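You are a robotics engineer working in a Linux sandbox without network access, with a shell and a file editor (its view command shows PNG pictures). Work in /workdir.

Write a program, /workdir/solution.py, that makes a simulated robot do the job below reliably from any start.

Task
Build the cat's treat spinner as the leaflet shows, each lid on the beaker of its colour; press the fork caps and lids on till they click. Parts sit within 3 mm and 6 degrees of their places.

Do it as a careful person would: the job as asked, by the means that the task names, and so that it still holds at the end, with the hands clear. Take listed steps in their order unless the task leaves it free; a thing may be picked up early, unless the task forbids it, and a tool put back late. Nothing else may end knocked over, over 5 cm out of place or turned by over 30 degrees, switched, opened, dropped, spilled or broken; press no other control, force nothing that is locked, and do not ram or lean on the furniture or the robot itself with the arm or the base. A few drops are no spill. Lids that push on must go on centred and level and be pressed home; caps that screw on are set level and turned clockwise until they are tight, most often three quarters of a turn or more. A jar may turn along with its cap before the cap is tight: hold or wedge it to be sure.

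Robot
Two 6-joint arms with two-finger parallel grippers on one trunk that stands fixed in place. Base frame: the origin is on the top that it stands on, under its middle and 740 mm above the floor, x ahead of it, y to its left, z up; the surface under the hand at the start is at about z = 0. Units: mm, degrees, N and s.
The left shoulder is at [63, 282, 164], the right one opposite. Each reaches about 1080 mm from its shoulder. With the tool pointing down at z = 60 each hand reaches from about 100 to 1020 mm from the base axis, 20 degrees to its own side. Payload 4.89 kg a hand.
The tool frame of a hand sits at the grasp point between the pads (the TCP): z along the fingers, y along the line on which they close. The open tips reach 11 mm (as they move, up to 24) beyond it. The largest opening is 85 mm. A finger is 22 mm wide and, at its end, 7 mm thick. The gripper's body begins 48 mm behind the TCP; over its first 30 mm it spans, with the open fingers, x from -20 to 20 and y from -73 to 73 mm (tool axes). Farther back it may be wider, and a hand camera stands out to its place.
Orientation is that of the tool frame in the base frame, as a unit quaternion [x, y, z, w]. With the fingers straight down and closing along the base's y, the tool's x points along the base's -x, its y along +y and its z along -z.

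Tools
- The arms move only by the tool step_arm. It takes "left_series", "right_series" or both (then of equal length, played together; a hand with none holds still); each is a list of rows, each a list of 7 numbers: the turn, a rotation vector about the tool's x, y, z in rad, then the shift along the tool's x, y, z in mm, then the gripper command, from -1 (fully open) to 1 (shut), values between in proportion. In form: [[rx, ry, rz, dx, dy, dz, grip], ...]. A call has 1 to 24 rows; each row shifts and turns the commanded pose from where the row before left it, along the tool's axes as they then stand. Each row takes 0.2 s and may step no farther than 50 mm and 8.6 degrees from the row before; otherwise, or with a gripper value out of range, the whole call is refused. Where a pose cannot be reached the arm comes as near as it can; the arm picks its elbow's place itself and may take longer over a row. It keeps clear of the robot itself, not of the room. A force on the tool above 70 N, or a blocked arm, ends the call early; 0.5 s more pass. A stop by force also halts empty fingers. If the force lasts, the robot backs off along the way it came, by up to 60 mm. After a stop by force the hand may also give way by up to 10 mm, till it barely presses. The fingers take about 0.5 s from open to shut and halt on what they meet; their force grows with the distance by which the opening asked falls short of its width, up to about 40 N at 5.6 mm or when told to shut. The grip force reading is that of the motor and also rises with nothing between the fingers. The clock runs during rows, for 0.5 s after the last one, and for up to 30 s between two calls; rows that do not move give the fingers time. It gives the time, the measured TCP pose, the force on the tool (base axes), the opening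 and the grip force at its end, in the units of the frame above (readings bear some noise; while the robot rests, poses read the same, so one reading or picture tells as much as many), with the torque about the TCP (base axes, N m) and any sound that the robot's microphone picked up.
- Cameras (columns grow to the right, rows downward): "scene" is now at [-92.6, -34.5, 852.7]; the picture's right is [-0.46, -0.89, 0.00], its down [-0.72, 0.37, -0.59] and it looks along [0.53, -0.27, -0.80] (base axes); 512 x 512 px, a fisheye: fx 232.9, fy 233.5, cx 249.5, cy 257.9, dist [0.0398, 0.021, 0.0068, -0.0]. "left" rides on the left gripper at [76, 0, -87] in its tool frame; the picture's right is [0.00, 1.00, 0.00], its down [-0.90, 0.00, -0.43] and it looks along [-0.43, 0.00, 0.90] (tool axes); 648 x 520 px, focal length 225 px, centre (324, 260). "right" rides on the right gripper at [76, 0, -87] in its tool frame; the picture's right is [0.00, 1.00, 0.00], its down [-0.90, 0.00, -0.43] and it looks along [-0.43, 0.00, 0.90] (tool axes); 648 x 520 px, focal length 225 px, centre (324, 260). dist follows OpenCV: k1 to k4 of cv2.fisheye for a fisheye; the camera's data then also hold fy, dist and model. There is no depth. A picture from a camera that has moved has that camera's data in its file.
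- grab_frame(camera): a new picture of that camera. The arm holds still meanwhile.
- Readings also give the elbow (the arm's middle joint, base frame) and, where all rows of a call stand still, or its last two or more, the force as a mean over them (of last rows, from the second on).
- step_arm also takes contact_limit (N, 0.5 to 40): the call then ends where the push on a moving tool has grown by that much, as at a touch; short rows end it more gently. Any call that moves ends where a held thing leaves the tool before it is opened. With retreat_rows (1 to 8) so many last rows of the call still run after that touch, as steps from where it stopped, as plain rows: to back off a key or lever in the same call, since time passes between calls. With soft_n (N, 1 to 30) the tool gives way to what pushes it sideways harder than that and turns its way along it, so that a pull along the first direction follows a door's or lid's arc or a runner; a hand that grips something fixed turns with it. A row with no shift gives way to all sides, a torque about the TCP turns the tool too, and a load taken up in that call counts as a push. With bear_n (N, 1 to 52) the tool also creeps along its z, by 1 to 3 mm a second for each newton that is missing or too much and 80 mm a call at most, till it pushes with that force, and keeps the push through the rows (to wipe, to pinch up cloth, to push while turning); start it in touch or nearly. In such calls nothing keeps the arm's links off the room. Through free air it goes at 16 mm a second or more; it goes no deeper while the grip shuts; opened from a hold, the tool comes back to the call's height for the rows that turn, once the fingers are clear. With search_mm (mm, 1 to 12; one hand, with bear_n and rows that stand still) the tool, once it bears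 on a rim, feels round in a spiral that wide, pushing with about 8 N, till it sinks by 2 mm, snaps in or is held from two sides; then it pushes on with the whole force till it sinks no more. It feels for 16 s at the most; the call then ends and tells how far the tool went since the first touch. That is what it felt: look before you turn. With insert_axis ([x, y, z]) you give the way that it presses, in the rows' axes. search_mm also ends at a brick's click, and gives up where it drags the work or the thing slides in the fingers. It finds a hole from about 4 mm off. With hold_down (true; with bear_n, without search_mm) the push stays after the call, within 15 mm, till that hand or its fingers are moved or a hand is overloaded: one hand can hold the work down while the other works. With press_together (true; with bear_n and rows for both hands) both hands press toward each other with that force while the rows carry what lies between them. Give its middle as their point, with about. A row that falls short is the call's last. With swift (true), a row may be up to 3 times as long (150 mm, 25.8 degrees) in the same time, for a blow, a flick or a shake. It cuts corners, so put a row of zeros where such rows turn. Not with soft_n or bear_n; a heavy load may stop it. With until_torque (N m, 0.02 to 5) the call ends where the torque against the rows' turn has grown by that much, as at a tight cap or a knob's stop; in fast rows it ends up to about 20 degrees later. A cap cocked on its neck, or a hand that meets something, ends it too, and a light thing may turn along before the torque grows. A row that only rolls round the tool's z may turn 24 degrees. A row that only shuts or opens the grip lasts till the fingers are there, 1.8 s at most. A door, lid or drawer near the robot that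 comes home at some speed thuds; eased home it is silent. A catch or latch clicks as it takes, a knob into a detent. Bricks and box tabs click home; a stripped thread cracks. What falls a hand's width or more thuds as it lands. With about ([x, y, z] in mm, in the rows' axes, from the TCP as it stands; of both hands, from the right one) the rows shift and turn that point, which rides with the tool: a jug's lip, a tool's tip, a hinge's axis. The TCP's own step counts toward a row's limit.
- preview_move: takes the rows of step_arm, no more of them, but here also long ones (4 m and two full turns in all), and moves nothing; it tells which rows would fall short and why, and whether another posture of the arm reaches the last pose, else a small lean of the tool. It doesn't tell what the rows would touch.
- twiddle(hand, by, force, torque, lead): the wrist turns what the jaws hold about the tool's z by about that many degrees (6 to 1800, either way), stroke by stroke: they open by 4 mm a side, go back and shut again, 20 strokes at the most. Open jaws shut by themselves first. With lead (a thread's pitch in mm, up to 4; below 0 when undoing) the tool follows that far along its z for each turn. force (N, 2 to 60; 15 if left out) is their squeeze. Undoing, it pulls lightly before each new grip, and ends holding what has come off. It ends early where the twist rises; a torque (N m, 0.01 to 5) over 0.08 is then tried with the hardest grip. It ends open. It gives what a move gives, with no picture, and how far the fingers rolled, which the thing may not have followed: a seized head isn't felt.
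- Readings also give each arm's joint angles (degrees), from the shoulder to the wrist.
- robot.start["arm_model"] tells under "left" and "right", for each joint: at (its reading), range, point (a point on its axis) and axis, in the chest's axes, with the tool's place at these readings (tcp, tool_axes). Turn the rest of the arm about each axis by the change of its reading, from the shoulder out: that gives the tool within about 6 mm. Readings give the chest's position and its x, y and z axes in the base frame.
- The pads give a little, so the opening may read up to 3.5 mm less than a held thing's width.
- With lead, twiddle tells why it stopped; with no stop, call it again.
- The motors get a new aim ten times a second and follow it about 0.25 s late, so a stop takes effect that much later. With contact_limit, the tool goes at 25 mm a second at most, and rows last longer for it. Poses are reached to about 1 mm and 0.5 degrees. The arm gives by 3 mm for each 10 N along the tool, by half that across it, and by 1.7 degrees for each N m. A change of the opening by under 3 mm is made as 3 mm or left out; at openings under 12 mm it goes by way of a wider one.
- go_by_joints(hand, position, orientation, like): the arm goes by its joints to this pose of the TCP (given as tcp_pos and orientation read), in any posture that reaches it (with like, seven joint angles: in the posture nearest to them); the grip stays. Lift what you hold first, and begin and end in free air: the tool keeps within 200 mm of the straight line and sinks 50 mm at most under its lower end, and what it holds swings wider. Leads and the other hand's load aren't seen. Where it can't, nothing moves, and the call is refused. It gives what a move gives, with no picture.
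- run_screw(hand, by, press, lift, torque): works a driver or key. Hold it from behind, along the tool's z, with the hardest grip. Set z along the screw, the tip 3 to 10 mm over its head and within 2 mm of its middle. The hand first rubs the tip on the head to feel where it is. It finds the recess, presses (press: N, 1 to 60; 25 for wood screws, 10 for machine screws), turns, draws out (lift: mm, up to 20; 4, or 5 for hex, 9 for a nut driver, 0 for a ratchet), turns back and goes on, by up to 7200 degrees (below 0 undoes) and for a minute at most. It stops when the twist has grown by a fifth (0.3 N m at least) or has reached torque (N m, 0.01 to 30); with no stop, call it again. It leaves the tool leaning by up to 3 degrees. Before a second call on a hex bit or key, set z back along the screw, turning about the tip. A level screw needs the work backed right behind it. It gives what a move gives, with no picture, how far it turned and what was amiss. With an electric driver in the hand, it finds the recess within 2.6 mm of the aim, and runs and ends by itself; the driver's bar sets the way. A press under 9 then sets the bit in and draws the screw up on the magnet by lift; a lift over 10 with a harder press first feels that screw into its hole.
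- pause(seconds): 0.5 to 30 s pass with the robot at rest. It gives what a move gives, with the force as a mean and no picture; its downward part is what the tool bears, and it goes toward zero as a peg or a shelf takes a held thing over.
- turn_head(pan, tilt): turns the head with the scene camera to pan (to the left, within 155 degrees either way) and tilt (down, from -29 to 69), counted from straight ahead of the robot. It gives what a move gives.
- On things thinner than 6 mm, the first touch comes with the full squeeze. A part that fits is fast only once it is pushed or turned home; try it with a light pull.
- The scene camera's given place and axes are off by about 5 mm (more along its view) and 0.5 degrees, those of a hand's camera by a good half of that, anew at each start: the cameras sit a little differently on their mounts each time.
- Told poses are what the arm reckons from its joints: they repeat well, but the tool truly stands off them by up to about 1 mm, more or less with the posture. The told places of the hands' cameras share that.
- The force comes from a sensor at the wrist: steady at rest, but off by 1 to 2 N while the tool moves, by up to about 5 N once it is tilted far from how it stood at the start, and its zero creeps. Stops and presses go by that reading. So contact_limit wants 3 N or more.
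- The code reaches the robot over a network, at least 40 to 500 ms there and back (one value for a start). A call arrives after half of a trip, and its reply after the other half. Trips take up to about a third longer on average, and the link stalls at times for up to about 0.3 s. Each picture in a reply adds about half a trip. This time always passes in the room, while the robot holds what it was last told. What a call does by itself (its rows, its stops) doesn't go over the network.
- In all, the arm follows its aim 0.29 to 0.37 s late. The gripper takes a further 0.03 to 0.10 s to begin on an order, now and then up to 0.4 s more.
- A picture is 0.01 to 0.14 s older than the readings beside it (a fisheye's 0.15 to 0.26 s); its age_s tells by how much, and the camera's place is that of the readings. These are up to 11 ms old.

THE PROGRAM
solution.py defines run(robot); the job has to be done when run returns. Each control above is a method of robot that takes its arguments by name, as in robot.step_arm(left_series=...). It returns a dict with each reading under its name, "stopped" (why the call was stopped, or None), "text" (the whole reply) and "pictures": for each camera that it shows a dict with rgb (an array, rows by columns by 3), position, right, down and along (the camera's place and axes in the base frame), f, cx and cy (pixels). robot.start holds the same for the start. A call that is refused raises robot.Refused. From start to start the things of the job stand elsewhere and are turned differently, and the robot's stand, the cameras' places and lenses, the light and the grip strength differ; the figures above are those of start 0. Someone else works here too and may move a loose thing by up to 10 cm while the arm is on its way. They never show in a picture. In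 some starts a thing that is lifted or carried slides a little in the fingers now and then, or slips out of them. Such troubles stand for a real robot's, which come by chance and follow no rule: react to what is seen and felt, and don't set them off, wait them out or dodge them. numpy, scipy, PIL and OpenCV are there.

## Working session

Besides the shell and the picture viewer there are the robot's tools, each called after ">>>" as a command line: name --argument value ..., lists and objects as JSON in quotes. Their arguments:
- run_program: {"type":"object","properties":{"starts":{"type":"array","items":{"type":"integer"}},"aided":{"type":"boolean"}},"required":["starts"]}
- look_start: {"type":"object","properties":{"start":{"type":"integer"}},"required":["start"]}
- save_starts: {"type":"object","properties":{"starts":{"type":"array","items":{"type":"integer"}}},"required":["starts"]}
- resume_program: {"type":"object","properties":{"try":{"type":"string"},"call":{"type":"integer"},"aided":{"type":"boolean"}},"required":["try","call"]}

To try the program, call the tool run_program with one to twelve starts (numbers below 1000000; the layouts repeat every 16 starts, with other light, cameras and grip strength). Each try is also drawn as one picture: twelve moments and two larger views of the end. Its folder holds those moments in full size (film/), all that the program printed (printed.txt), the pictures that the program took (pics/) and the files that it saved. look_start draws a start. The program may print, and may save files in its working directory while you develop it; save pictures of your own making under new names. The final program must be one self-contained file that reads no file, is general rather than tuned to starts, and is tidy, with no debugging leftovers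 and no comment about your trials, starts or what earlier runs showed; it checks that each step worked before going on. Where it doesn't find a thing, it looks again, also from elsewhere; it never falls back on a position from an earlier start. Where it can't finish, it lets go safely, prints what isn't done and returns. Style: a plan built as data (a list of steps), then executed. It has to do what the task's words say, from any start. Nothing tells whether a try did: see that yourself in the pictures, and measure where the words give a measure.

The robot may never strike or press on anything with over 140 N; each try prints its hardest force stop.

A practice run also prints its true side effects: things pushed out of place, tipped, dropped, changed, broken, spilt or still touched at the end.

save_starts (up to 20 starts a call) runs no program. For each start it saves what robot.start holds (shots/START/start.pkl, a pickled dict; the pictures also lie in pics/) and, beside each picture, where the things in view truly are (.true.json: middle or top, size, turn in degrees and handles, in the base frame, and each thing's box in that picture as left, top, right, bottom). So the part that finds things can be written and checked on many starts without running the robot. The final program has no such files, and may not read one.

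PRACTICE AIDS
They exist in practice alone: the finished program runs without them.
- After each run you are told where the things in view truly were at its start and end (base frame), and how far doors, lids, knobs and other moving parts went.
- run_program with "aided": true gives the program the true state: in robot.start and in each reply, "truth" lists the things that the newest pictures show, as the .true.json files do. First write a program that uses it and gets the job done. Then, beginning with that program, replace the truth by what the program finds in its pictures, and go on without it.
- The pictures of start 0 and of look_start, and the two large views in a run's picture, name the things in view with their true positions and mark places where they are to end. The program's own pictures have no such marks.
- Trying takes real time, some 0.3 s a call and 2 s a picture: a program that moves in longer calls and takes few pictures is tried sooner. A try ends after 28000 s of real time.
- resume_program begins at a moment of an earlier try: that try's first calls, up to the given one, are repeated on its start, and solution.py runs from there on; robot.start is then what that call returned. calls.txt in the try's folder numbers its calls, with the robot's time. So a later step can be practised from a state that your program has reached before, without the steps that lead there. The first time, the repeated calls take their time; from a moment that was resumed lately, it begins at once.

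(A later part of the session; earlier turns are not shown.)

```bash
cd /workdir; cat dev/src/00* dev/src/10* dev/src/20* dev/src/30*
```

```text
"""Build the cat's treat spinner: trough, uprights, beakers, fork caps and lids go onto its base.

Lengths are in mm, angles in degrees, and poses are 4 x 4 matrices in the robot's base frame.
"""
import itertools
from collections import namedtuple

import cv2
import numpy as np
from scipy.ndimage import map_coordinates
from scipy.spatial.transform import Rotation

HANDS = ("left", "right")
OTHER = {"left": "right", "right": "left"}


class Trouble(Exception):
    """A step did not go as planned."""
# ---------------------------------------------------------------- geometry

UP = np.array([0.0, 0.0, 1.0])
inverse = np.linalg.inv


def frame(rotation, position):
    pose = np.eye(4)
    pose[:3, :3], pose[:3, 3] = rotation, position
    return pose


def shift(x=0.0, y=0.0, z=0.0):
    return frame(np.eye(3), (x, y, z))


def turn(axis, degrees):
    return frame(Rotation.from_euler(axis, degrees, degrees=True).as_matrix(), 0.0)


def flat(x, y, yaw, z=0.0):
    return shift(x, y, z) @ turn("z", yaw)


def twist(vector):
    """The pose given by a shift and a rotation vector in degrees."""
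    return frame(Rotation.from_rotvec(np.radians(vector[3:6])).as_matrix(), vector[:3])


def untwist(pose):
    return np.r_[pose[:3, 3], Rotation.from_matrix(pose[:3, :3]).as_rotvec(degrees=True)]


def apply(pose, points):
    """Points through one pose, or through each of a stack of poses."""
    points = np.asarray(points, float)
    moved = points @ np.swapaxes(pose[..., :3, :3], -1, -2)
    return moved + (pose[..., None, :3, 3] if points.ndim > 1 else pose[..., :3, 3])


def blend(first, last, share):
    """The pose that lies this share of the way from one pose to another."""
    return first @ twist(share * untwist(inverse(first) @ last))


def yaw_of(pose):
    return np.degrees(np.arctan2(pose[1, 0], pose[0, 0]))


def angle_between(a, b):
    return np.degrees(np.arccos(np.clip(unit(a) @ unit(b), -1, 1)))


def unit(vectors):
    return vectors / np.maximum(np.linalg.norm(vectors, axis=-1, keepdims=True), 1e-9)


def dot(a, b):
    return (a * b).sum(-1)


DOWN = turn("y", 180)


def tool_pose(x, y, z, yaw=0.0, pitch=0.0):
    """Fingers down; the camera trails along the yaw, and the pitch swings the tips forward."""
    return flat(x, y, yaw, z) @ turn("y", -pitch) @ DOWN


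Block = namedtuple("Block", "pose half rounding")


def block_distance(points, block):
    """Signed distance to a box whose upright edges are rounded."""
    local = np.abs((points - block.pose[:3, 3]) @ block.pose[:3, :3]) - block.half
    side = local[..., :2] + block.rounding
    across = (np.linalg.norm(np.maximum(side, 0), axis=-1) + np.minimum(side.max(-1), 0)
              - block.rounding)
    along = local[..., 2]
    outside = np.hypot(np.maximum(across, 0), np.maximum(along, 0))
    return outside + np.minimum(np.maximum(across, along), 0)


def segment_distance(points, start, end):
    span = end - start
    share = np.clip(dot(points - start, span) / np.maximum(dot(span, span), 1e-9), 0, 1)
    return np.linalg.norm(points - start - share[..., None] * span, axis=-1)
# ---------------------------------------------------------------- the robot's shape

MIRROR = {"left": np.array([1.0, -1.0, 1.0]), "right": np.ones(3)}
SHOULDER = np.array([60.0, -420.0, 164.0])
UPPER_ARM, FOREARM, WRIST_SIDEWAYS, WRIST_FORWARD, WRIST_TO_TCP = 425.0, 392.0, 134.0, 100.0, 242.0
JOINT_LOW = np.radians([-150, -88, 14, -60, 20, -173])
JOINT_HIGH = np.radians([150, 100, 161, 265, 160, 173])
LINK_RADIUS = dict(foot=75, column=60, housing=60, upper=50, elbow=55, forearm=38,
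                   wrist1=40, wrist2=40, wrist3=40)
LINK_BALLS = dict(housing=5, upper=9, elbow=4, forearm=10, wrist1=4, wrist2=4, wrist3=3)
# The room that the robot keeps between an arm's hand or wrist and the links nearer its foot.
HAND_MARGIN = dict(foot=22, column=26, housing=28, upper=18, forearm=12)
WRIST_MARGIN = dict(column=42, housing=44, upper=42)
ARM_MARGIN, LEAST_ROOM, AMPLE_ROOM, TRAVEL_HEIGHT = 38, 2.0, 6.0, 160.0
MAST = [(np.array([10.0, 0, 0]), np.array([-208.0, 0, 860]), 44.0),
        (np.array([-12.0, 0, 0]), np.array([-12.0, 0, 65]), 58.0)]
FULL_OPENING = 85.0
PAD_HALF = 11.0


def tip_reach(opening):
    """How far the finger tips stand beyond the TCP."""
    return np.sqrt(57.0 ** 2 - (opening / 2 - 6.0) ** 2) - 33.0


def hand_balls(opening):
    """The gripper and its camera as rows of x, y, z and radius in the tool frame."""
    tip, half = tip_reach(opening), opening / 2
    balls = [(0, 0, z, 42) for z in (-100, -125, -150)] + [(78, 0, -95, 25), (50, 0, -112, 25)]
    balls += [(0, y, -68, 22) for y in (-52, -26, 0, 26, 52)]
    for side in (-1, 1):
        balls += [(x, side * (half + 3.5), tip - 3.5, 3.5) for x in (-8, 0, 8)]
        balls += [(x, side * (half + 5), tip - 13, 5.5) for x in (-6, 6)]
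        balls += [(x, side * (half + 9), tip - 26, 9) for x in (-4, 4)]
        balls += [(x, side * (half + 13), tip - 46, 14) for x in (-5, 5)]
        balls += [(0, side * 36, -90, 27)]
    return np.array(balls, float)


def joints_for(hand, poses):
    """The elbow-up joint angles (rad) for a stack of tool poses; NaN where there are none."""
    poses, mirror = np.asarray(poses), MIRROR[hand]
    x, z = poses[:, :3, 0] * mirror, poses[:, :3, 2] * mirror
    wrist = poses[:, :3, 3] * mirror - SHOULDER - WRIST_TO_TCP * z
    with np.errstate(invalid="ignore"):
        pan = (np.arctan2(wrist[:, 1], wrist[:, 0])
               - np.arcsin(WRIST_SIDEWAYS / np.hypot(wrist[:, 0], wrist[:, 1])))
        ahead = np.c_[np.cos(pan), np.sin(pan), 0 * pan]
        inward = np.cross(UP, ahead)
        axis = unit(np.cross(z, inward))
        joint = wrist - WRIST_FORWARD * axis
        out, high = dot(joint, ahead), joint[:, 2]
        elbow = np.arccos((out ** 2 + high ** 2 - UPPER_ARM ** 2 - FOREARM ** 2)
                          / (2 * UPPER_ARM * FOREARM))
        lift = np.arctan2(out, high) - np.arctan2(FOREARM * np.sin(elbow),
                                                  UPPER_ARM + FOREARM * np.cos(elbow))
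        nod = lift + elbow - np.arctan2(-axis[:, 2], dot(axis, ahead))
        swing = np.arccos(dot(z, inward))
        roll = np.arctan2(dot(np.cross(-axis, x), z), dot(-axis, x))
    return np.c_[pan, lift, elbow, nod, swing, roll]


def skeleton(hand, joints):
    """For a stack of joint angles: the tool poses, and the two ends of each link."""
    pan, lift, elbow, nod, swing, roll = np.asarray(joints).T[..., None]
    ahead = np.c_[np.cos(pan), np.sin(pan), 0 * pan]
    inward, up = np.cross(UP, ahead), UP + 0 * pan
    bend = UPPER_ARM * (np.sin(lift) * ahead + np.cos(lift) * up)
    end = bend + FOREARM * (np.sin(lift + elbow) * ahead + np.cos(lift + elbow) * up)
    axis = np.cos(lift + elbow - nod) * ahead - np.sin(lift + elbow - nod) * up
    z = np.cos(swing) * inward + np.sin(swing) * np.cross(inward, axis)
    x = -np.cos(roll) * axis - np.sin(roll) * np.cross(z, axis)
    side = end + WRIST_SIDEWAYS * inward
    wrist = side + WRIST_FORWARD * axis
    links = dict(foot=(-164 * up, -130 * up), column=(-100 * up, 20 * up),
                 housing=(38 * inward, 158 * inward), upper=(138 * inward, 138 * inward + bend),
                 elbow=(bend + 27 * inward, bend + 147 * inward),
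                 forearm=(bend + 7 * inward, end + 7 * inward), wrist1=(end - 6 * inward, side),
                 wrist2=(side - 10 * axis, wrist + 10 * axis), wrist3=(wrist - 20 * z, wrist + 60 * z))
    mirror = MIRROR[hand]
    poses = np.tile(np.eye(4), (len(pan), 1, 1))
    poses[:, :3, 0], poses[:, :3, 2] = x * mirror, z * mirror
    poses[:, :3, 1] = np.cross(z * mirror, x * mirror)
    poses[:, :3, 3] = (wrist + WRIST_TO_TCP * z + SHOULDER) * mirror
    return poses, {name: [(p + SHOULDER) * mirror for p in ends] for name, ends in links.items()}


def link_balls(links, names):
    """Centres and radii of balls that fill the named links."""
    centres = [links[n][0] + share * (links[n][1] - links[n][0])
               for n in names for share in np.linspace(0, 1, LINK_BALLS[n])]
    radii = [LINK_RADIUS[n] for n in names for _ in range(LINK_BALLS[n])]
    return np.stack(centres, 1), np.array(radii, float)


def arm_capsules(hand, pose, opening):
    """One arm with its hand, as (start, end, radius) capsules."""
    links = skeleton(hand, joints_for(hand, [pose]))[1]
    capsules = [(a[0], b[0], LINK_RADIUS[name]) for name, (a, b) in links.items()]
    half = opening / 2 + 10
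    parts = [((0, 0, -150), (0, 0, -100), 42), ((0, -52, -68), (0, 52, -68), 24),
             ((50, 0, -112), (78, 0, -95), 25)]
    parts += [((0, y, -45), (0, y, 10), 16) for y in (-half, half)]
    return capsules + [(apply(pose, a), apply(pose, b), radius) for a, b, radius in parts]


class Space:
    """What one arm has to keep clear of, given its opening and the load in its fingers."""

    def __init__(self, hand, opening, blocks, capsules, load=None):
        self.hand, self.blocks, self.capsules = hand, blocks, capsules
        self.balls = hand_balls(opening)
        self.load = np.zeros((0, 4)) if load is None else load

    def clearance(self, joints):
        """For each posture: the room left to the robot itself, to the things, and to the table."""
        joints = np.atleast_2d(joints)
        allowed = ((joints > JOINT_LOW) & (joints < JOINT_HIGH)).all(1)
        own, things, table = np.full((3, len(joints)), -99.0)
        if not allowed.any():
            return own, things, table
        poses, links = skeleton(self.hand, joints[allowed])
        carried = np.vstack([self.balls, self.load])
        tool = apply(poses, carried[:, :3]), carried[:, 3]
        wrist = link_balls(links, ("wrist1", "wrist2", "wrist3"))
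        arm = link_balls(links, ("housing", "upper", "elbow", "forearm"))
        centres = np.concatenate([tool[0], wrist[0], arm[0]], 1)
        radii = np.concatenate([tool[1], wrist[1], arm[1]])
        gaps = [segment_distance(centres, a, b) - radii - r for a, b, r in self.capsules]
        for (points, sizes), margins in ((tool, HAND_MARGIN), (wrist, WRIST_MARGIN)):
            gaps += [segment_distance(points, links[n][0][:, None], links[n][1][:, None])
                     - sizes - LINK_RADIUS[n] - margin for n, margin in margins.items()]
        own[allowed] = np.concatenate(gaps, 1).min(1)
        things[allowed] = np.min([(block_distance(centres, b) - radii).min(1) for b in self.blocks], 0)
        table[allowed] = (centres[..., 2] - radii).min(1)
        return own, things, table

    def room(self, poses):
        """For each tool pose, the least room left; under LEAST_ROOM it should not be taken."""
        own, things, table = self.clearance(joints_for(self.hand, poses))
        return np.minimum.reduce([things, LEAST_ROOM + own / 2, 2.5 * table])

    def way_up(self, pose):
        """Poses that lead up to the height of travel, or as far as there is room: straight up if
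        that is clear, else slanting back along the fingers."""
        carried = np.vstack([self.balls, self.load])
        rise = TRAVEL_HEIGHT - (apply(pose, carried[:, :3])[:, 2] - carried[:, 3]).min()
        if rise < 5:
            return [pose]
        back = pose[:3, 2] * (1, 1, 0) / min(pose[2, 2], -0.5)
        ways = []
        for slant in (0, 0.5, 1):
            way = [shift(*(height * (UP + slant * back))) @ pose
                   for height in np.linspace(0, rise, int(rise / 12) + 2)]
            room = self.room(way)
            ways.append(way[:np.cumprod(room >= min(room[0] - 0.3, LEAST_ROOM)).sum()])
        return max(ways, key=len)

    def route(self, first, last, margin=18.0):
        """Tool poses along a clear way between two poses, straight in the joints; or None."""
        start, goal = joints_for(self.hand, [first, last])
        own, things = self._gaps([start, goal])
        if min(own[1], things[1]) < 0:
            return None
        least = min(own[0] - 1, 0)
        margins = np.minimum(things - 1, margin)

        def line(a, b):
            count = int(np.ceil(np.abs((b - a) * [4, 4, 3, 2, 2, 1]).max() / 0.1)) + 1
            return np.linspace(a, b, count + 1)

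        def clear(a, b):
            joints = line(a, b)
            tcp = skeleton(self.hand, joints)[0][:, :3, 3]
            away = [np.linalg.norm(tcp - end[:3, 3], axis=1) for end in (first, last)]
            wanted = np.minimum(margin, np.minimum(margins[0] + 0.1 * away[0],
                                                   margins[1] + 0.1 * away[1]))
            gaps = self._gaps(joints)
            return (gaps[0] >= least).all() and (gaps[1] >= wanted).all()

        stops = self._stops(first, last, start, goal, margin)
        for way in self._ways(start, goal, stops, clear):
            joints = np.vstack([line(a, b)[1:] for a, b in zip(way, way[1:])])
            return list(skeleton(self.hand, joints)[0][:-1]) + [last]
        return None

    def _gaps(self, joints):
        own, things, table = self.clearance(joints)
        return own, np.minimum(things, table)

    def _stops(self, first, last, start, goal, margin):
        """Clear postures through which a way may lead, the shortest detours first."""
        rng = np.random.default_rng(0)
        poses = [shift(z=rise) @ end for end in (first, last) for rise in (30, 70, 120, 180)]
        for _ in range(160):
            place = first[:3, 3] + rng.random() * (last - first)[:3, 3] + rng.normal(0, 120, 3)
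            poses.append(tool_pose(place[0], place[1], rng.uniform(260, 450)))
        stops = joints_for(self.hand, poses)
        stops[8:, 5] = start[5] + rng.uniform(-0.1, 1.1, len(stops) - 8) * (goal[5] - start[5])
        own, things = self._gaps(stops)
        stops = stops[(own > 0) & (things > margin)]
        weights = np.array([4, 4, 3, 2, 2, 1])
        detour = sum(np.linalg.norm((stops - end) * weights, axis=1) for end in (start, goal))
        return stops[np.argsort(detour)][:50]

    @staticmethod
    def _ways(start, goal, stops, clear):
        """Clear ways through no, one or two stops."""
        if clear(start, goal):
            yield [start, goal]
        after_start, before_goal = [], []
        for stop in stops:
            leaves, arrives = clear(start, stop), clear(stop, goal)
            if leaves and arrives:
                yield [start, stop, goal]
            after_start += [stop] * int(leaves)
            before_goal += [stop] * int(arrives)
        for a, b in itertools.product(after_start[:12], before_goal[:12]):
            if clear(a, b):
                yield [start, a, b, goal]
# ---------------------------------------------------------------- the things and their shapes

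COLOURS = ("red", "yellow", "blue")
SOCKETS_X, SOCKETS_Y, RECESS_Y = 86.1 * np.array([-1.5, -0.5, 0.5, 1.5]), 30.0, -46.0
BASE_TOP, PIN_HEIGHT = 27.0, 56.0
ALL_FACES, MOST_FACES = ("side", "top", "bottom"), 34


def oblong(length, width, x=0.0, y=0.0):
    return np.array([(-1, -1), (1, -1), (1, 1), (-1, 1)]) * (length / 2, width / 2) + (x, y)


def circle(radius, corners=24):
    angles = np.arange(corners) * 2 * np.pi / corners
    return radius * np.c_[np.cos(angles), np.sin(angles)]


class Prism:
    """A convex outline drawn up along z, with a paint on some of its faces.

    Its edges are rows of a point, the edge's direction and, for both faces that meet there, the
    normal (zero if unpainted) and the way into the face. A clockwise outline makes a hole.
    """

    def __init__(self, outline, low, high, paint, faces=ALL_FACES, pose=np.eye(4)):
        here = np.c_[outline, np.zeros(len(outline))]
        spans = np.roll(here, -1, 0) - here
        along = unit(spans)
        out = np.cross(along, UP)
        side, top, bottom = (float(face in faces) for face in ALL_FACES)
        rows = []
        for i, corner in enumerate(here):
            rows += self._edge(corner + high * UP, spans[i], side * out[i], top * UP, -UP, -out[i])
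            rows += self._edge(corner + low * UP, spans[i], side * out[i], -bottom * UP, UP, -out[i])
            rows += self._edge(corner + low * UP, (high - low) * UP, side * out[i],
                               side * out[i - 1], along[i], -along[i - 1])
        rotation, origin = pose[:3, :3], pose[:3, 3]
        self.paint, self.edges = paint, np.array(rows) @ rotation.T
        self.edges[:, 0] += origin
        self.corners = apply(pose, np.vstack([here + low * UP, here + high * UP]))
        normals = np.vstack([out, UP, -UP]) @ rotation.T
        offsets = np.r_[dot(out, here), high, -low] + normals @ origin
        self.planes = np.resize(np.c_[normals, offsets], (MOST_FACES, 4))

    @staticmethod
    def _edge(start, span, *faces):
        length = np.linalg.norm(span)
        count = int(np.clip(length / 3 if length < 40 else length / 12, 1, 16))
        return [(start + span * (k + 1) / (count + 1), span / length, *faces) for k in range(count)]


class Shape:
    """What a kind of thing looks like, the room it takes up, and the ways in which it can rest.

    Its marks tell its two ends apart: rows of a face's normal and of two points on that face that
    differ in tone.
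    """

    def __init__(self, prisms, blocks, rests, yaws, marks=()):
        self.marks = np.array(marks, float).reshape(-1, 3, 3)
        self.prisms, self.blocks, self.rests, self.yaws = prisms, blocks, rests, yaws
        self.edges = np.vstack([p.edges for p in prisms])
        self.edge_paints = np.concatenate([[p.paint] * len(p.edges) for p in prisms])
        self.planes = np.array([p.planes for p in prisms])
        self.paints = np.array([p.paint for p in prisms])
        self.corners = np.vstack([p.corners for p in prisms])
        self.middle = (self.corners.min(0) + self.corners.max(0)) / 2
        self.radius = np.linalg.norm(self.corners - self.middle, axis=1).max()

    def probes(self):
        """Points just within the shape, which show its paints, and points just outside it, which
        do not: a list of (paint, points, weight)."""
        groups, depth = [], 2.0 + self.radius / 60
        paints = sorted(set(self.paints) - {"white"})
        for paint in paints:
            edges = self.edges[self.edge_paints == paint]
            out = unit(edges[:, 2] + edges[:, 3])
            around = edges[:, 0] + 2.2 * depth * out
            gap = np.min([block_distance(around, block) for block in self.blocks], axis=0)
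            groups += [(paint, edges[:, 0] - depth * out, 1 / len(paints)),
                       (paint, around[gap > depth], -1 / len(paints))]
        return groups

    def outline(self, count=60):
        """Some points that span the shape."""
        points = np.vstack([self.corners, self.edges[:, 0]])
        chosen = [0]
        gaps = np.full(len(points), np.inf)
        while len(chosen) < count:
            gaps = np.minimum(gaps, np.linalg.norm(points - points[chosen[-1]], axis=1))
            chosen.append(gaps.argmax())
        return points[chosen]

    def hits(self, eye, rays):
        """At which multiple of its length each ray enters each prism; infinite where it misses."""
        speed = np.einsum("pk,sfk->psf", rays, self.planes[..., :3])
        times = (self.planes[..., 3] - self.planes[..., :3] @ eye) / np.where(speed, speed, 1e-12)
        enters = np.where(speed < 0, times, -np.inf).max(2)
        leaves = np.where(speed >= 0, times, np.inf).min(2)
        return np.where((enters < leaves) & (leaves > 0), enters, np.inf)

    def resting(self, rotation, x=0.0, y=0.0, support=0.0):
        """The pose with this rotation that has the middle over x, y and stands on the support."""
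        place = np.array([x, y, 0]) - rotation[:3, :3] @ self.middle
        place[2] = support - (self.corners @ rotation[2, :3]).min()
        return frame(rotation[:3, :3], place)


def slab(length, width, low, high, rounding=0.0):
    return Block(shift(z=(low + high) / 2), np.array([length, width, high - low]) / 2, rounding)


def beaker_shape(colour):
    axle = shift(z=PIN_HEIGHT) @ turn("y", 90)
    prisms = [Prism(circle(25), 0, 79, "bare", ("side", "bottom")),
              Prism(circle(25, 32), 79, 80, "white", ("top",)),
              Prism(circle(22, 32)[::-1], 79, 80, "white", ("top",)),
              Prism(circle(25.6), 48, 64, colour, ("side",))]
    for end in (axle, turn("z", 180) @ axle):
        prisms += [Prism(circle(6.5, 12), 25, 33, colour, pose=end),
                   Prism(circle(4, 12), 33, 41, colour, pose=end)]
    blocks = [slab(50, 50, 0, 80, 25), slab(83, 12, PIN_HEIGHT - 6, PIN_HEIGHT + 6)]
    lying = [turn("x", 90) @ turn("z", roll) for roll in (-28, 0, 28)]
    return Shape(prisms, blocks, [np.eye(4)] + lying + [turn("x", 180)], range(0, 180, 10))


def plain_shape(outline, height, paint, yaw_step, rounding=0.0):
    rests = [np.eye(4), turn("x", 90), turn("y", 90)]
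    blocks = [slab(*np.ptp(outline, axis=0), 0, height, rounding)]
    return Shape([Prism(outline, 0, height, paint)], blocks, rests, range(0, 180, yaw_step))


def upright_shape():
    prisms = [Prism(oblong(18, 30), 0, 95, "light")]
    prisms += [Prism(oblong(18, 10.4, 0, y), 95, 113, "light") for y in (-9.8, 9.8)]
    prisms += [Prism(oblong(18, 9.2, -104)[::-1], 8, 9, "white", ("top",), turn("z", yaw) @ turn("y", 90))
               for yaw in (0, 180)]
    rests = [np.eye(4), turn("x", 90), turn("y", 90), turn("x", 180)]
    marks = [((side, 0, 0), (9 * side, 0, z), (9 * side, y, z))
             for side in (-1, 1) for y in (-10, 10) for z in (100, 104, 108)]
    marks += [(UP, (x, 0, 113), (x, y, 113)) for x in (-4, 0, 4) for y in (-10, 10)]
    return Shape(prisms, [slab(18, 30, 0, 113)], rests, range(0, 180, 12), marks)


def base_shape():
    outlines = [oblong(320, 170), oblong(202, 52, 0, RECESS_Y)[::-1]]
    outlines += [oblong(18.5, 30.4, x, SOCKETS_Y)[::-1] for x in SOCKETS_X]
    prisms = [Prism(outline, 0, BASE_TOP, "bright", ("top",)) for outline in outlines]
    return Shape(prisms, [slab(320, 170, 0, BASE_TOP)], [np.eye(4)], range(0, 360, 3))


def leaflet_shape():
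    sheet = shift(y=-96.5) @ turn("x", -26.8)
    blocks = [Block(sheet @ shift(0, 30, 148.5), np.array([210, 30, 148.5]), 0.0),
              Block(shift(0, 55, 100), np.array([210, 45, 100]), 0.0), slab(420, 193, 0, 6)]
    prisms = [Prism(oblong(420, 3, 0, 1.5), 0, 297, "bare", pose=sheet),
              Prism(oblong(420, 193), 0, 2, "bare")]
    return Shape(prisms, blocks, [np.eye(4)], range(0, 360, 3))


class Thing:
    """Something on the table. Its pose is None while it is not found, and near tells where it was
    lost; its seat is its pose on the base once it is built in."""

    def __init__(self, kind, shape, colour=None):
        self.kind, self.shape, self.colour = kind, shape, colour
        self.name = f"{colour} {kind}" if colour else kind
        self.pose = self.near = self.seat = None

    @property
    def middle(self):
        return apply(self.pose, self.shape.middle)

    def blocks(self):
        return [Block(self.pose @ b.pose, b.half, b.rounding) for b in self.shape.blocks]


def make_things():
    upright, cap = upright_shape(), plain_shape(oblong(24, 36.8), 17, "dark", 15)
    things = [Thing("base", base_shape()), Thing("leaflet", leaflet_shape()),
              Thing("trough", plain_shape(oblong(200, 50), 22, "teal", 5))]
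    things += [Thing("lid", plain_shape(circle(28.4, 32), 16, colour, 30, 28.4), colour)
               for colour in COLOURS]
    things += [Thing("beaker", beaker_shape(colour), colour) for colour in COLOURS]
    return things + [Thing("upright", upright) for _ in range(4)] + [Thing("cap", cap) for _ in range(4)]
```

```bash
cd /workdir; cat dev/src/4* dev/src/50*
```

```text
# ---------------------------------------------------------------- pictures

CAMERA_MOUNT = twist(np.array([76.35, 0.0, -86.6, -19.99, -19.99, 88.36]))
GRIPPER_ROW, MASK_STEP = 420, 4


def ramp(values, zero, one):
    return np.clip((values - zero) / (one - zero), 0, 1)


def wood_nearby(colours, wood):
    """The colour of the wood round each pixel, as a smooth map."""
    def spread(image):
        small = cv2.resize(image.astype(np.float32), None, fx=0.125, fy=0.125,
                           interpolation=cv2.INTER_AREA)
        return cv2.resize(cv2.GaussianBlur(small, (0, 0), 3), wood.shape[::-1])

    usual = np.median(colours[wood], axis=0)
    return (spread(colours * wood[..., None]) + 0.05 * usual) / (spread(wood) + 0.05)[..., None]


def paint_maps(rgb, clear):
    """How much each pixel looks like each paint, judged against the wood of the table."""
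    logs = np.log(cv2.GaussianBlur(rgb.astype(np.float32), (0, 0), 0.7) + 8)
    colours = np.dstack([logs[..., 0] - logs[..., 1], logs[..., 2] - logs[..., 1], logs.mean(2)])
    warm, cool, level = colours.transpose(2, 0, 1)
    wood = clear & (warm > 0.08) & (warm < 0.5) & (cool < -0.1) & (cool > -1.1) & (level > 3.6)
    wood = wood if wood.sum() > 500 else clear
    warm, cool, level = (colours - np.median(colours[wood], axis=0)).transpose(2, 0, 1)
    wood = wood & (np.abs(cool - 0.3 * level + 0.17) < 0.29) & (np.abs(warm - 0.06) < 0.13)
    warm, cool, level = (colours - wood_nearby(colours, wood if wood.any() else clear)).transpose(2, 0, 1)
    pale = cool - 0.3 * np.maximum(level, -1.2)
    maps = dict(red=ramp(warm, 0.25, 0.55), blue=ramp(cool, 0.5, 0.7) * ramp(warm, -0.25, -0.45),
                teal=ramp(warm, -0.28, -0.48) * ramp(cool, 0.7, 0.55),
                yellow=ramp(pale, -0.22, -0.55) * ramp(warm, 0.12, 0.05))
    coloured = np.maximum.reduce(list(maps.values()))
    other = ramp(np.maximum(pale, -1.5 * warm), 0.06, 0.17)
    dark = ramp(cool - 0.5 * level, 0.3, 0.46) * ramp(level, 0.35, 0.15)
    maps.update(bare=np.maximum(coloured, other), light=other * (1 - coloured) * (1 - dark),
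                dark=other * (1 - coloured) * dark, bright=level / 0.45)
    tint = np.dstack([warm + 0.17, 0 * warm, cool - 0.32])
    maps["white"] = (level + tint.min(2) - tint.mean(2)) / 0.3
    around = cv2.morphologyEx(np.ascontiguousarray(level), cv2.MORPH_CLOSE, np.ones((25, 25)))
    maps["hole"] = ramp(around - level, 0.35, 0.9) * ramp(cool, 0.25, 0.12) * (1 - coloured)
    return {name: values.astype(np.float32) for name, values in maps.items()}


class View:
    """A picture from a hand's camera; mounts holds how far each camera is off its told place."""

    def __init__(self, picture, hand, mounts, opening, capsules):
        axes = np.c_[picture["right"], picture["down"], picture["along"]]
        self.told = frame(Rotation.from_matrix(axes).as_matrix(), picture["position"])
        self.tool = self.told @ inverse(CAMERA_MOUNT)
        self.hand, self.mounts, self.rgb = hand, mounts, picture["rgb"]
        self.focal, self.centre = picture["f"], np.array([picture["cx"], picture["cy"]]) - 0.5
        self.clear = self._clear_of_robot(opening, capsules)
        self.paint = paint_maps(self.rgb, self.clear > 0)
        self.tones = cv2.GaussianBlur(self.rgb.astype(np.float32), (0, 0), 0.6)

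    @property
    def pose(self):
        return self.told @ self.mounts[self.hand]

    def project(self, points):
        local = apply(inverse(self.pose), points)
        return self.centre + self.focal * local[..., :2] / np.maximum(local[..., 2:], 1.0)

    def sees(self, pixels):
        """Whether these pixels lie in the picture and show no part of the robot."""
        return sample(self.clear, pixels, cv2.INTER_NEAREST) > 0

    def _clear_of_robot(self, opening, capsules):
        height, width = self.rgb.shape[:2]
        pixels = np.dstack(np.meshgrid(np.arange(0, width, MASK_STEP), np.arange(0, height, MASK_STEP)))
        slopes = (pixels + (MASK_STEP - 1) / 2 - self.centre) / self.focal
        rays = unit(np.dstack([slopes, np.ones(pixels.shape[:2])])).astype(np.float32)
        balls = [(centre, radius + 8) for start, end, radius in capsules for centre in
                 np.linspace(start, end, int(2 * np.linalg.norm(end - start) / radius) + 2)]
        centres = apply(inverse(self.pose), [centre for centre, _ in balls])
        tangents = dot(centres, centres) - np.array([radius for _, radius in balls]) ** 2
        near = tangents > 0
        hidden = (rays @ centres[near].T.astype(np.float32) > np.sqrt(tangents[near])).any(2)
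        clear = cv2.resize((~hidden).view(np.uint8), (width, height), interpolation=cv2.INTER_NEAREST)
        half, tip = opening / 2, tip_reach(opening)
        pad = [(x, y, z) for x in (-12, 12) for y in (half - 0.5, half + 8) for z in (tip + 1, tip - 38)]
        links = [(x, y, z) for x, sides, z in ((14, (half - 2, half + 24), tip - 40),
                                               (20, (12, 46 + half / 1.5), -62))
                 for x in (-x, x) for y in sides]
        for corners, side in itertools.product((pad, links), (-1, 1)):
            self._blank(clear, apply(self.tool, np.multiply(corners, (1, side, 1))))
        clear[GRIPPER_ROW:] = clear[:4] = clear[:, :4] = clear[:, -4:] = 0
        return clear

    def keep_to_table(self, low, high):
        """Disregard the pixels that look past the table."""
        pixels = np.dstack(np.meshgrid(*map(np.arange, self.clear.shape[::-1])))
        rays = np.dstack([(pixels - self.centre) / self.focal, np.ones(self.clear.shape)]) @ self.pose[:3, :3].T
        spots = self.pose[:2, 3] - rays[..., :2] * self.pose[2, 3] / np.minimum(rays[..., 2:], -1e-3)
        self.clear[~((spots > low + 8) & (spots < high - 8)).all(2)] = 0

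    def _blank(self, mask, corners):
        pixels = np.clip(self.project(corners), -2e4, 2e4).round().astype(np.int32)
        cv2.fillConvexPoly(mask, cv2.convexHull(pixels), 0)

    def clear_of(self, things):
        """The pixels that show neither the robot nor these things."""
        clear = self.clear.copy()
        for thing in things:
            for prism in thing.shape.prisms:
                self._blank(clear, apply(thing.pose, prism.corners))
        return cv2.erode(clear, np.ones((5, 5)))


def sample(image, pixels, method=cv2.INTER_LINEAR):
    """The image's values at rows of pixel places."""
    places = np.clip(pixels, -1e4, 1e4).astype(np.float32).reshape(len(pixels), -1, 2)
    values = cv2.remap(image, places, None, method)
    return values.reshape(pixels.shape[:-1] + image.shape[2:])
# ---------------------------------------------------------------- fitting shapes to pictures

Match = namedtuple("Match", "points slopes misses weights")
Body = namedtuple("Body", "things pivot slack")
ON_TABLE, ANYHOW = np.array([20, 20, 0, 0, 0, 20.0]), np.array([20, 20, 20, 20, 20, 20.0])
MOUNT_SLACK = np.array([4, 4, 4, 0.5, 0.5, 0.5])
SEARCH_STEP, EDGE_SPAN = 0.5, 3


def open_edges(view, thing, scene):
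    """The places where the thing's paints should be seen to end: points, paints, pixels, and the
    direction in the picture from outside the paint to inside."""
    edges, eye = thing.shape.edges, view.pose[:3, 3]
    facing = dot(edges[:, 2:4], apply(inverse(thing.pose), eye) - edges[:, :1]) > 0
    border = facing[:, 0] != facing[:, 1]
    edges, paints = edges[border], thing.shape.edge_paints[border]
    inward = np.where(facing[border, :1], edges[:, 4], edges[:, 5]) @ thing.pose[:3, :3].T
    points = apply(thing.pose, edges[:, 0])
    across = unit(np.cross(edges[:, 1] @ thing.pose[:3, :3].T, points - eye))
    across *= np.sign(dot(across, inward))[:, None]
    pixels = view.project(points)
    tangents = view.project(points + 0.1 * edges[:, 1] @ thing.pose[:3, :3].T) - pixels
    normals = unit(tangents[:, ::-1] * (-1, 1))
    normals *= np.sign(dot(normals, view.project(points + 0.1 * across) - pixels))[:, None]
    if not len(points):
        return points, paints, pixels, normals
    seen = view.sees(pixels + 2 * normals) & view.sees(pixels - 2 * normals)
    gap = 1.5 * np.linalg.norm(points - eye, axis=1, keepdims=True) / view.focal
    for other in scene:
        seen[seen] = ~spoils(other, thing, eye, points[seen], (gap * across)[seen], paints[seen])
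    return points[seen], paints[seen], pixels[seen], normals[seen]


def spoils(other, thing, eye, points, inward, paints):
    """Which of a thing's edge points the other thing hides, or backs with a like paint."""
    spoilt = np.zeros(len(points), bool)
    near = np.linalg.norm(np.cross(unit(points - eye), other.middle - eye), axis=1) < other.shape.radius + 4
    if not near.any() or other is thing and other.kind == "base":
        return spoilt
    local, paints = inverse(other.pose), paints[near, None]
    start = apply(local, eye)
    outer, inner = (other.shape.hits(start, apply(local, points[near] + side * inward[near]) - start)
                    for side in (-1, 0 if other is thing else 1))
    solid = other.shape.paints[None]
    alike = ((solid == paints) | (paints == "bare") | (paints == "bright")
             | (paints == "light") & (solid == "bare")) & (solid != "bright") & (solid != "white")
    nearest = inner if other is thing else np.minimum(outer, inner)
    hidden = nearest < 1 - 2 / np.linalg.norm(points[near] - eye, axis=1, keepdims=True)
    spoilt[near] = (hidden | alike & np.isfinite(outer)).any(1)
    return spoilt


def match_edges(view, thing, scene, reach):
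    """For each open edge point, the edge that the picture shows within so many pixels of it."""
    points, paints, pixels, normals = open_edges(view, thing, scene)
    if not len(points):
        return Match(points, points, np.zeros(0), np.zeros(0))
    count = int(reach / SEARCH_STEP) + 1
    offsets = SEARCH_STEP * np.arange(-count - EDGE_SPAN, count + EDGE_SPAN + 1)
    lines = pixels[:, None] + offsets[:, None] * normals[:, None]
    paint = np.zeros(lines.shape[:2], np.float32)
    for name in set(paints):
        paint[paints == name] = sample(view.paint[name], lines[paints == name])
    rise = np.clip(paint[:, 2 * EDGE_SPAN:] - paint[:, :-2 * EDGE_SPAN], 0, 1)
    colours = sample(view.tones, lines)[:, EDGE_SPAN - 1:1 - EDGE_SPAN]
    change = np.linalg.norm(colours[:, 2:] - colours[:, :-2], axis=2)
    offsets = offsets[EDGE_SPAN:-EDGE_SPAN]
    peaks = (change[:, 1:-1] >= change[:, :-2]) & (change[:, 1:-1] >= change[:, 2:])
    merit = peaks * (rise * np.sqrt(change) / (1 + 0.5 * (offsets / reach) ** 2))[:, 1:-1]
    rows, best = np.arange(len(points)), merit.argmax(1) + 1
    before, peak, after = (change[rows, best + k] for k in (-1, 0, 1))
    fraction = np.clip(0.5 * (before - after) / np.minimum(before - 2 * peak + after, -1e-6), -1, 1)
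    weights = (merit.max(1) > 0) * ramp(rise[rows, best], 0.12, 0.5)
    local = apply(inverse(view.pose), points)
    slopes = np.c_[normals, -dot(normals, local[:, :2]) / local[:, 2]] * view.focal / local[:, 2:]
    return Match(points, slopes @ view.pose[:3, :3].T, offsets[best] + SEARCH_STEP * fraction, weights)


def leverage(match, pivot):
    """How many pixels each matched point moves for a twist about the pivot."""
    turning = np.radians(np.cross(match.points - pivot[:3, 3], match.slopes))
    return np.c_[match.slopes @ pivot[:3, :3], turning @ pivot[:3, :3]]


def loose(thing, slack=ON_TABLE):
    return Body([thing], shift(*thing.middle), slack)


def fit(views, bodies, scene, reaches=(6, 4, 2.5, 2), calibrate=False):
    """Move each body, within its slack, till its edges lie on those of the pictures. With
    calibrate, the cameras' mounts are corrected too. Returns how far each unknown is in doubt."""
    hands = sorted({view.hand for view in views}) if calibrate else []
    slack = np.concatenate([body.slack for body in bodies] + [MOUNT_SLACK] * len(hands))
    moved, stiffness = np.zeros(len(slack)), np.diag(1 / np.maximum(slack, 1e-4) ** 2)
    for reach in reaches:
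        tables, misses, weights = [], [], []
        for view, (b, body) in itertools.product(views, enumerate(bodies)):
            for thing in body.things:
                match = match_edges(view, thing, scene, reach)
                table = np.zeros((len(match.points), len(slack) // 6, 6))
                table[:, b] = leverage(match, body.pivot)
                if calibrate:
                    table[:, len(bodies) + hands.index(view.hand)] = -leverage(match, view.pose)
                tables.append(table.reshape(-1, len(slack)))
                misses.append(match.misses)
                weights.append(match.weights)
        table, misses, weights = np.vstack(tables), np.concatenate(misses), np.concatenate(weights)
        change = np.zeros(len(slack))
        for scale in np.geomspace(reach / 2, reach / 5, 5):
            trusted = table.T * weights / (1 + ((misses - table @ change) / scale) ** 2)
            normal = trusted @ table + stiffness
            change = np.linalg.solve(normal, trusted @ misses - stiffness @ moved)
        moved += change
        steps = [twist(step) for step in change.reshape(-1, 6)]
        for body, step in zip(bodies, steps):
            for thing in body.things:
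                thing.pose = body.pivot @ step @ inverse(body.pivot) @ thing.pose
        for hand, step in zip(hands, steps[len(bodies):]):
            views[0].mounts[hand] = views[0].mounts[hand] @ step
    return np.sqrt(np.diag(np.linalg.inv(normal))).reshape(-1, 6)


def evidence(views, things, scene):
    """The share of the things' open edges that the pictures bear out, and how many are open."""
    matches = [match_edges(view, thing, scene, 2.5) for view in views for thing in things]
    borne = np.concatenate([m.weights * ramp(np.abs(m.misses), 2.2, 1.0) for m in matches])
    return borne.sum() / (len(borne) + 2), len(borne)


def mark_contrast(views, thing, pose):
    """How strongly the pictures show the thing's marks where they would be in this pose."""
    normals, points = thing.shape.marks[:, 0] @ pose[:3, :3].T, apply(pose, thing.shape.marks[:, 1:])
    total, count = 0.0, 1e-3
    for view in views:
        sight, pixels = view.pose[:3, 3] - points[:, 0], view.project(points)
        weights = np.maximum(dot(unit(sight), normals) - 0.3, 0) * view.sees(pixels).all(1)
        weights *= (200 / np.linalg.norm(sight, axis=1)) ** 2
        tones = np.log(sample(view.tones, pixels) + 8)
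        total, count = total + weights @ np.abs(tones[:, 0] - tones[:, 1]).max(1), count + weights.sum()
    return total / (count + 0.3)
# ---------------------------------------------------------------- searching the pictures

CELL, LAYER, LAYERS = 4.0, 8.0, 17
AGREEMENT = (0.35, 0.85)
Guess = namedtuple("Guess", "score pose")


class Votes:
    """How far the views agree that a paint fills each cell of a grid over part of the table."""

    def __init__(self, views, low, high):
        self.views, self.low = views, np.array(low[:2])
        axes = [np.arange(low[k], high[k], CELL) for k in (0, 1)] + [3 + LAYER * np.arange(LAYERS)]
< truncated lines 273-305 >
...tal * np.float32(weight / max(len(cells), 1))
            which[score > best] = index
            best = np.maximum(best, score)
        peaks = np.argwhere((best == cv2.dilate(best, np.ones((9, 9)))) & (best > 0.1))
        return [Guess(best[peak], shift(*(self.low + CELL * np.array(peak))) @ poses[which[peak]])
                for peak in sorted(map(tuple, peaks), key=lambda peak: -best[peak])]
# ---------------------------------------------------------------- what stands where

TABLE_LENGTH, TABLE_DEPTH, LEFT_WALL_GAP = 1400.0, 850.0, 170.0
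SURE, LIKELY, GONE = 0.62, 0.45, 0.3
NEARLY_FLAT, IN_SEAT = np.array([20, 20, 1.0, 0.15, 0.15, 20]), np.array([0.6, 0.6, 8, 2, 2, 2])


def tilt_of(pose):
    return angle_between(pose[:3, 2], UP)


def levelled(pose):
    return flat(pose[0, 3], pose[1, 3], yaw_of(pose))


class World:
    """The table and the things on it, as far as the pictures have shown them."""

    def __init__(self):
        self.things = make_things()
        self.base = self.things[0]
        self.mounts = {hand: np.eye(4) for hand in HANDS}
        self.far, self.left, self.measured = 2000.0, 2000.0, False

    def known(self, *skip):
        return [t for t in self.things if t.pose is not None and t not in skip]

    def lost(self):
        return [t for t in self.things if t.pose is None and t.seat is None]

    def loose(self):
        return [t for t in self.known() if t.seat is None]

    def built_in(self):
        return [t for t in self.things if t.seat is not None]

    def group(self, thing):
        """The thing with all that moves with it."""
        return [thing] + (self.built_in() if thing is self.base else [])

    def put(self, thing, pose):
        thing.pose = pose
        for part in self.group(thing)[1:]:
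            part.pose = None if pose is None else pose @ part.seat

    def lose(self, thing):
        thing.near = thing.middle
        self.put(thing, None)

    def blocks(self, *skip):
        walls = [Block(shift(x=self.far + 100), np.array([100, 3000, 3000]), 0.0),
                 Block(shift(y=self.left + LEFT_WALL_GAP + 100), np.array([3000, 100, 3000]), 0.0)]
        return walls + [block for thing in self.known(*skip) for block in thing.blocks()]

    def bounds(self):
        return np.array([self.far - TABLE_DEPTH, self.left - TABLE_LENGTH]), np.array([self.far, self.left])

    def measure_table(self, views):
        """Find the table's far and left edges, beyond which the walls stand."""
        along, across = np.arange(450.0, 1100, 4), np.arange(0.0, 1, 0.01)
        strips = [np.dstack(np.broadcast_arrays(along[:, None], 1000 * across - 550, 0)),
                  np.dstack(np.broadcast_arrays(450 * across + 130, along[:, None], 0))]
        edges = []
        for points in strips:
            pixels = [view.project(points) for view in views]
            seen = [view.sees(p) for view, p in zip(views, pixels)]
            wood = sum(s * (1 - sample(v.paint["bare"], p)) for v, p, s in zip(views, pixels, seen))
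            share = np.percentile(wood / np.maximum(sum(seen), 1), 75, axis=1)
            edges.append(along[np.cumsum(share - 0.5).argmax()])
        (self.far, self.left), self.measured = edges, True
        for view in views:
            view.keep_to_table(*self.bounds())

    def search(self, views, middle=None, span=None, passes=((SURE, False), (LIKELY, True))):
        """Look for the lost things: on the whole table, or within a span of a place. Each pass
        tells the evidence needed and whether things may rest in unusual ways."""
        low, high = self.bounds()
        if middle is not None:
            low, high = np.maximum(low, middle[:2] - span), np.minimum(high, middle[:2] + span)
        if (high - low).min() < 4 * CELL:
            return
        votes = Votes(views, low, high)
        for needed, anyhow in passes:
            for name in dict.fromkeys(t.name for t in self.lost()):
                lost = [t for t in self.lost() if t.name == name]
                for pose in self._candidates(votes, lost[0], len(lost), anyhow):
                    if lost and self._confirm(views, lost[0], pose, needed):
                        lost.pop(0)

    def _probes(self, thing):
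        if thing is not self.base:
            return thing.shape.probes()
        parts = self.built_in()
        probes = [(paint, apply(part.seat, points), weight / len(parts))
                  for part in parts for paint, points, weight in part.shape.probes(24)]
        if not any(part.kind == "upright" for part in parts):
            for spots, weight in (([(3, 8), (-3, 8), (3, -8), (-3, -8)], 1.0),
                                  ([(20, 0), (-20, 0), (0, 26), (0, -26)], -1.0)):
                points = [(x + dx, SOCKETS_Y + dy, BASE_TOP) for x in SOCKETS_X for dx, dy in spots]
                probes.append(("hole", np.array(points), weight))
        return probes

    def _candidates(self, votes, thing, count, anyhow):
        """Fitted poses that the thing may have, the best first: standing on the table as usual,
        or resting anyhow on the table or the base."""
        shape, probes, guesses = thing.shape, self._probes(thing), []
        grids = votes.grids({paint for paint, _, _ in probes}, self.known(self.base))
        rests = shape.rests if anyhow else shape.rests[:1]
        supports = [0.0, BASE_TOP - 3] if len(rests) > 1 and self.base.pose is not None else [0.0]
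        for support, rest in itertools.product(supports, rests):
            poses = [shape.resting(turn("z", yaw) @ rest, support=support) for yaw in shape.yaws]
            guesses += votes.guesses(grids, probes, poses)[:count + 1]
        guesses.sort(key=lambda guess: -guess.score)
        found = [self._try(votes.views, thing, guess.pose) for guess in guesses[:(count + 1) * (1 + 2 * anyhow)]]
        self.put(thing, None)
        return [pose for _, pose in sorted(found, key=lambda entry: -entry[0])]

    def _try(self, views, thing, pose):
        """Fit the thing from a guessed pose, and turned from it; the best evidence and its pose."""
        usual = tilt_of(pose) < 1 and abs(pose[2, 3]) < 1
        spins = [0] if thing.shape.radius > 100 else [0, 45, -45, 90] if usual else [0, 180]
        best, mounts = (0.0, pose), dict(self.mounts)
        for spin in spins:
            middle = apply(best[1], thing.shape.middle)
            self.put(thing, shift(*middle) @ turn("z", spin) @ shift(*-middle) @ best[1])
            group, scene = self.group(thing), self.known()
            fit(views, [Body(group, shift(*middle), ON_TABLE)], scene, (8, 5, 3), calibrate=thing is self.base)
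            if not usual and evidence(views, group, scene)[0] > 0.2:
                self.fit_freely(views, thing)
            merit = evidence(views, group, scene)[0] + 0.1 * usual
            self.mounts.update(mounts)
            best = max(best, (merit, thing.pose), key=lambda entry: entry[0])
            if not 0.3 < best[0] < 0.85:
                break
        return best

    def fit_freely(self, views, thing):
        """Fit a thing that may lie or lean anyhow; lay it flat where it is nearly so."""
        fit(views, [loose(thing, ANYHOW)], self.known(), (7, 5, 3, 2))
        up = thing.pose[2, :3]
        axis = np.eye(3)[np.abs(up).argmax()] * np.sign(up[np.abs(up).argmax()])
        if thing.kind in ("beaker", "lid") and abs(up[2]) < 0.7:
            axis = unit(up * (1, 1, 0))
        lean = np.cross(thing.pose[:3, :3] @ axis, UP)
        laid = thing.shape.resting(twist(np.r_[0, 0, 0, np.degrees(lean)]) @ thing.pose, *thing.middle[:2])
        if angle_between(up, axis) < 4 and abs((laid - thing.pose)[2, 3]) < 4:
            thing.pose = laid
            fit(views, [loose(thing)], self.known(), (3, 2))

    def _confirm(self, views, thing, pose, needed):
        self.put(thing, pose)
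        free = all(block_distance(thing.middle, b) > 2 for other in self.known(*self.group(thing))
                   for b in other.blocks()) or thing is self.base
        if free and thing is self.base:
            fit(views, [Body(self.group(thing), shift(*thing.middle), ON_TABLE)], self.known(),
                calibrate=not self.built_in())
        merit, count = evidence(views, self.group(thing), self.known())
        if not (free and merit > needed and count > 20):
            self.put(thing, None)
            return False
        flipped = thing.pose @ shift(*thing.shape.middle) @ turn("x", 180) @ shift(*-thing.shape.middle)
        if (len(thing.shape.marks)
                and mark_contrast(views, thing, flipped) > mark_contrast(views, thing, thing.pose) + 0.1):
            thing.pose = flipped
        return True

    def calibrate(self, views):
        """Fit the cameras' mounts and all loose things together."""
        things = [t for t in self.known() if t.kind != "leaflet" and t.seat is None]
        fit(views, [loose(t) for t in things], self.known(), (4, 3, 2, 2), calibrate=True)

    def track(self, views, thing):
        """Fit a thing anew. False, leaving it as it was, if the last view does not show it there."""
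        before, group, slack = thing.pose, self.group(thing), ON_TABLE
        if thing is self.base:
            self.put(thing, levelled(before))
            slack = NEARLY_FLAT
        elif thing.kind == "lid" and tilt_of(before) < 5:
            slack = ON_TABLE * (1, 1, 1, 1, 1, 0)
        fit(views, [Body(group, shift(*thing.middle), slack)], self.known(), (9, 5, 3, 2))
        merit, count = evidence(views[-1:], group, self.known())
        there = merit > LIKELY and count > 12
        if not there:
            self.put(thing, before)
        return there

    def missed(self, views, *skip):
        """The loose things near the camera which these pictures should show but do not."""
        gone = []
        for thing in self.loose():
            near = [view for view in views if np.linalg.norm(thing.middle - view.pose[:3, 3]) < 400]
            if near and thing not in skip and thing.kind != "leaflet":
                merit, count = evidence(near, self.group(thing), self.known())
                if merit < GONE and count > 30 and not self.track(near, thing):
                    gone.append(thing)
        return gone

    def sits(self, views, thing):
        """Whether the pictures show a built-in part in its seat. If they do not, the part keeps
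        the pose in which they show it."""
        self.track(views, self.base)
        seat = thing.pose = self.base.pose @ thing.seat
        fit(views, [Body([thing], shift(*thing.middle), IN_SEAT)], self.known(), (8, 5, 3, 2))
        off = untwist(inverse(seat) @ thing.pose)
        sits = (evidence(views, [thing], self.known())[0] > GONE and off[2] < 2.2
                and np.linalg.norm(off[:2]) < 3 and np.linalg.norm(off[3:5]) < 5)
        thing.pose = seat if sits else thing.pose
        return sits

    def leaning_on(self, thing):
        """The loose things that rest on this one."""
        return [other for other in self.loose()
                if other is not thing and np.abs(other.pose[2, :3]).max() < 0.998
                and min(block_distance(apply(other.pose, other.shape.outline()), b).min()
                        for b in thing.blocks()) < 5]
# ---------------------------------------------------------------- moving the arms

ROW_MM, ROW_DEGREES, CALL_ROWS = 48.0, 8.3, 24


class Rig:
    """The robot, with what was last asked of each arm and what it last read."""

    def __init__(self, robot):
        self.robot, self.reply, self.clicks = robot, robot.start, 0
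        self.offset = {hand: np.eye(4) for hand in HANDS}
        self.asked = {hand: self.pose(hand) for hand in HANDS}
        self.opening = {hand: FULL_OPENING for hand in HANDS}

    def pose(self, hand):
        rotation = Rotation.from_quat(self.reply[hand + "_orientation"]).as_matrix()
        return frame(rotation, self.reply[hand + "_tcp_pos"]) @ self.offset[hand]

    def width(self, hand):
        return self.reply[hand + "_grip_width"]

    def correct(self, hand, tool):
        """From now on read the hand's pose so that it agrees with this finer measure of it."""
        change = inverse(self.pose(hand)) @ tool
        self.offset[hand], self.asked[hand] = self.offset[hand] @ change, self.asked[hand] @ change

    def picture(self, hand):
        return self._listen(self.robot.grab_frame(camera=hand))["pictures"][hand]

    def step(self, hand, poses, **options):
        """One call of step_arm; True if it ran to its end."""
        self.reply = self._listen(self.robot.step_arm(**{hand + "_series": self._rows(hand, poses)}, **options))
        whole = not (self.reply["stopped"] or "out of reach" in self.reply["text"])
        lag = np.abs(untwist(inverse(poses[-1]) @ self.pose(hand))) / np.repeat([1.5, 0.5], 3)
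        if not whole or "bear_n" in options:
            self.asked[hand] = self.pose(hand)
        elif "contact_limit" in options:
            self.asked[hand] = poses[-1]
        else:
            self.asked[hand] = blend(poses[-1], self.pose(hand), 1.0 if lag.max() > 1 else 0.25)
        return whole

    def follow(self, hand, way, pace=ROW_MM, **options):
        """Move through these poses in rows of at most pace mm; True if the hand got there."""
        poses = self._paced([self.asked[hand]] + list(way), pace)
        return all(self.step(hand, poses[i:i + CALL_ROWS], **options)
                   for i in range(0, len(poses), CALL_ROWS))

    def grip(self, hand, opening):
        self.opening[hand] = min(opening, FULL_OPENING)
        self.step(hand, [self.asked[hand]])
        return self.width(hand)

    def reachable(self, hand, pose):
        """Whether the robot itself finds the straight way to this pose within its reach."""
        rows = self._rows(hand, self._paced([self.asked[hand], pose], 20)[:CALL_ROWS])
        return "fall short" not in self.robot.preview_move(**{hand + "_series": rows})["text"]

    def _listen(self, reply):
        self.clicks += any(word in str(reply.get("heard")) for word in ("snap", "click"))
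        return reply

    def _rows(self, hand, poses):
        grip = 1 - 2 * self.opening[hand] / FULL_OPENING
        steps = [untwist(inverse(a) @ b) for a, b in zip([self.asked[hand]] + poses, poses)]
        return [np.radians(s[3:]).tolist() + s[:3].tolist() + [float(grip)] for s in steps]

    @staticmethod
    def _paced(way, pace):
        steps = np.array([untwist(inverse(a) @ b) for a, b in zip(way, way[1:])])
        cost = np.maximum(np.linalg.norm(steps[:, :3], axis=1) / pace,
                          np.linalg.norm(steps[:, 3:], axis=1) / ROW_DEGREES) + 1e-6
        marks = np.linspace(0, cost.sum(), int(np.ceil(cost.sum())) + 1)[1:-1]
        places = np.interp(marks, np.r_[0, np.cumsum(cost)], np.arange(len(way)))
        return [blend(way[int(p)], way[int(p) + 1], p % 1) for p in places] + [way[-1]]
```

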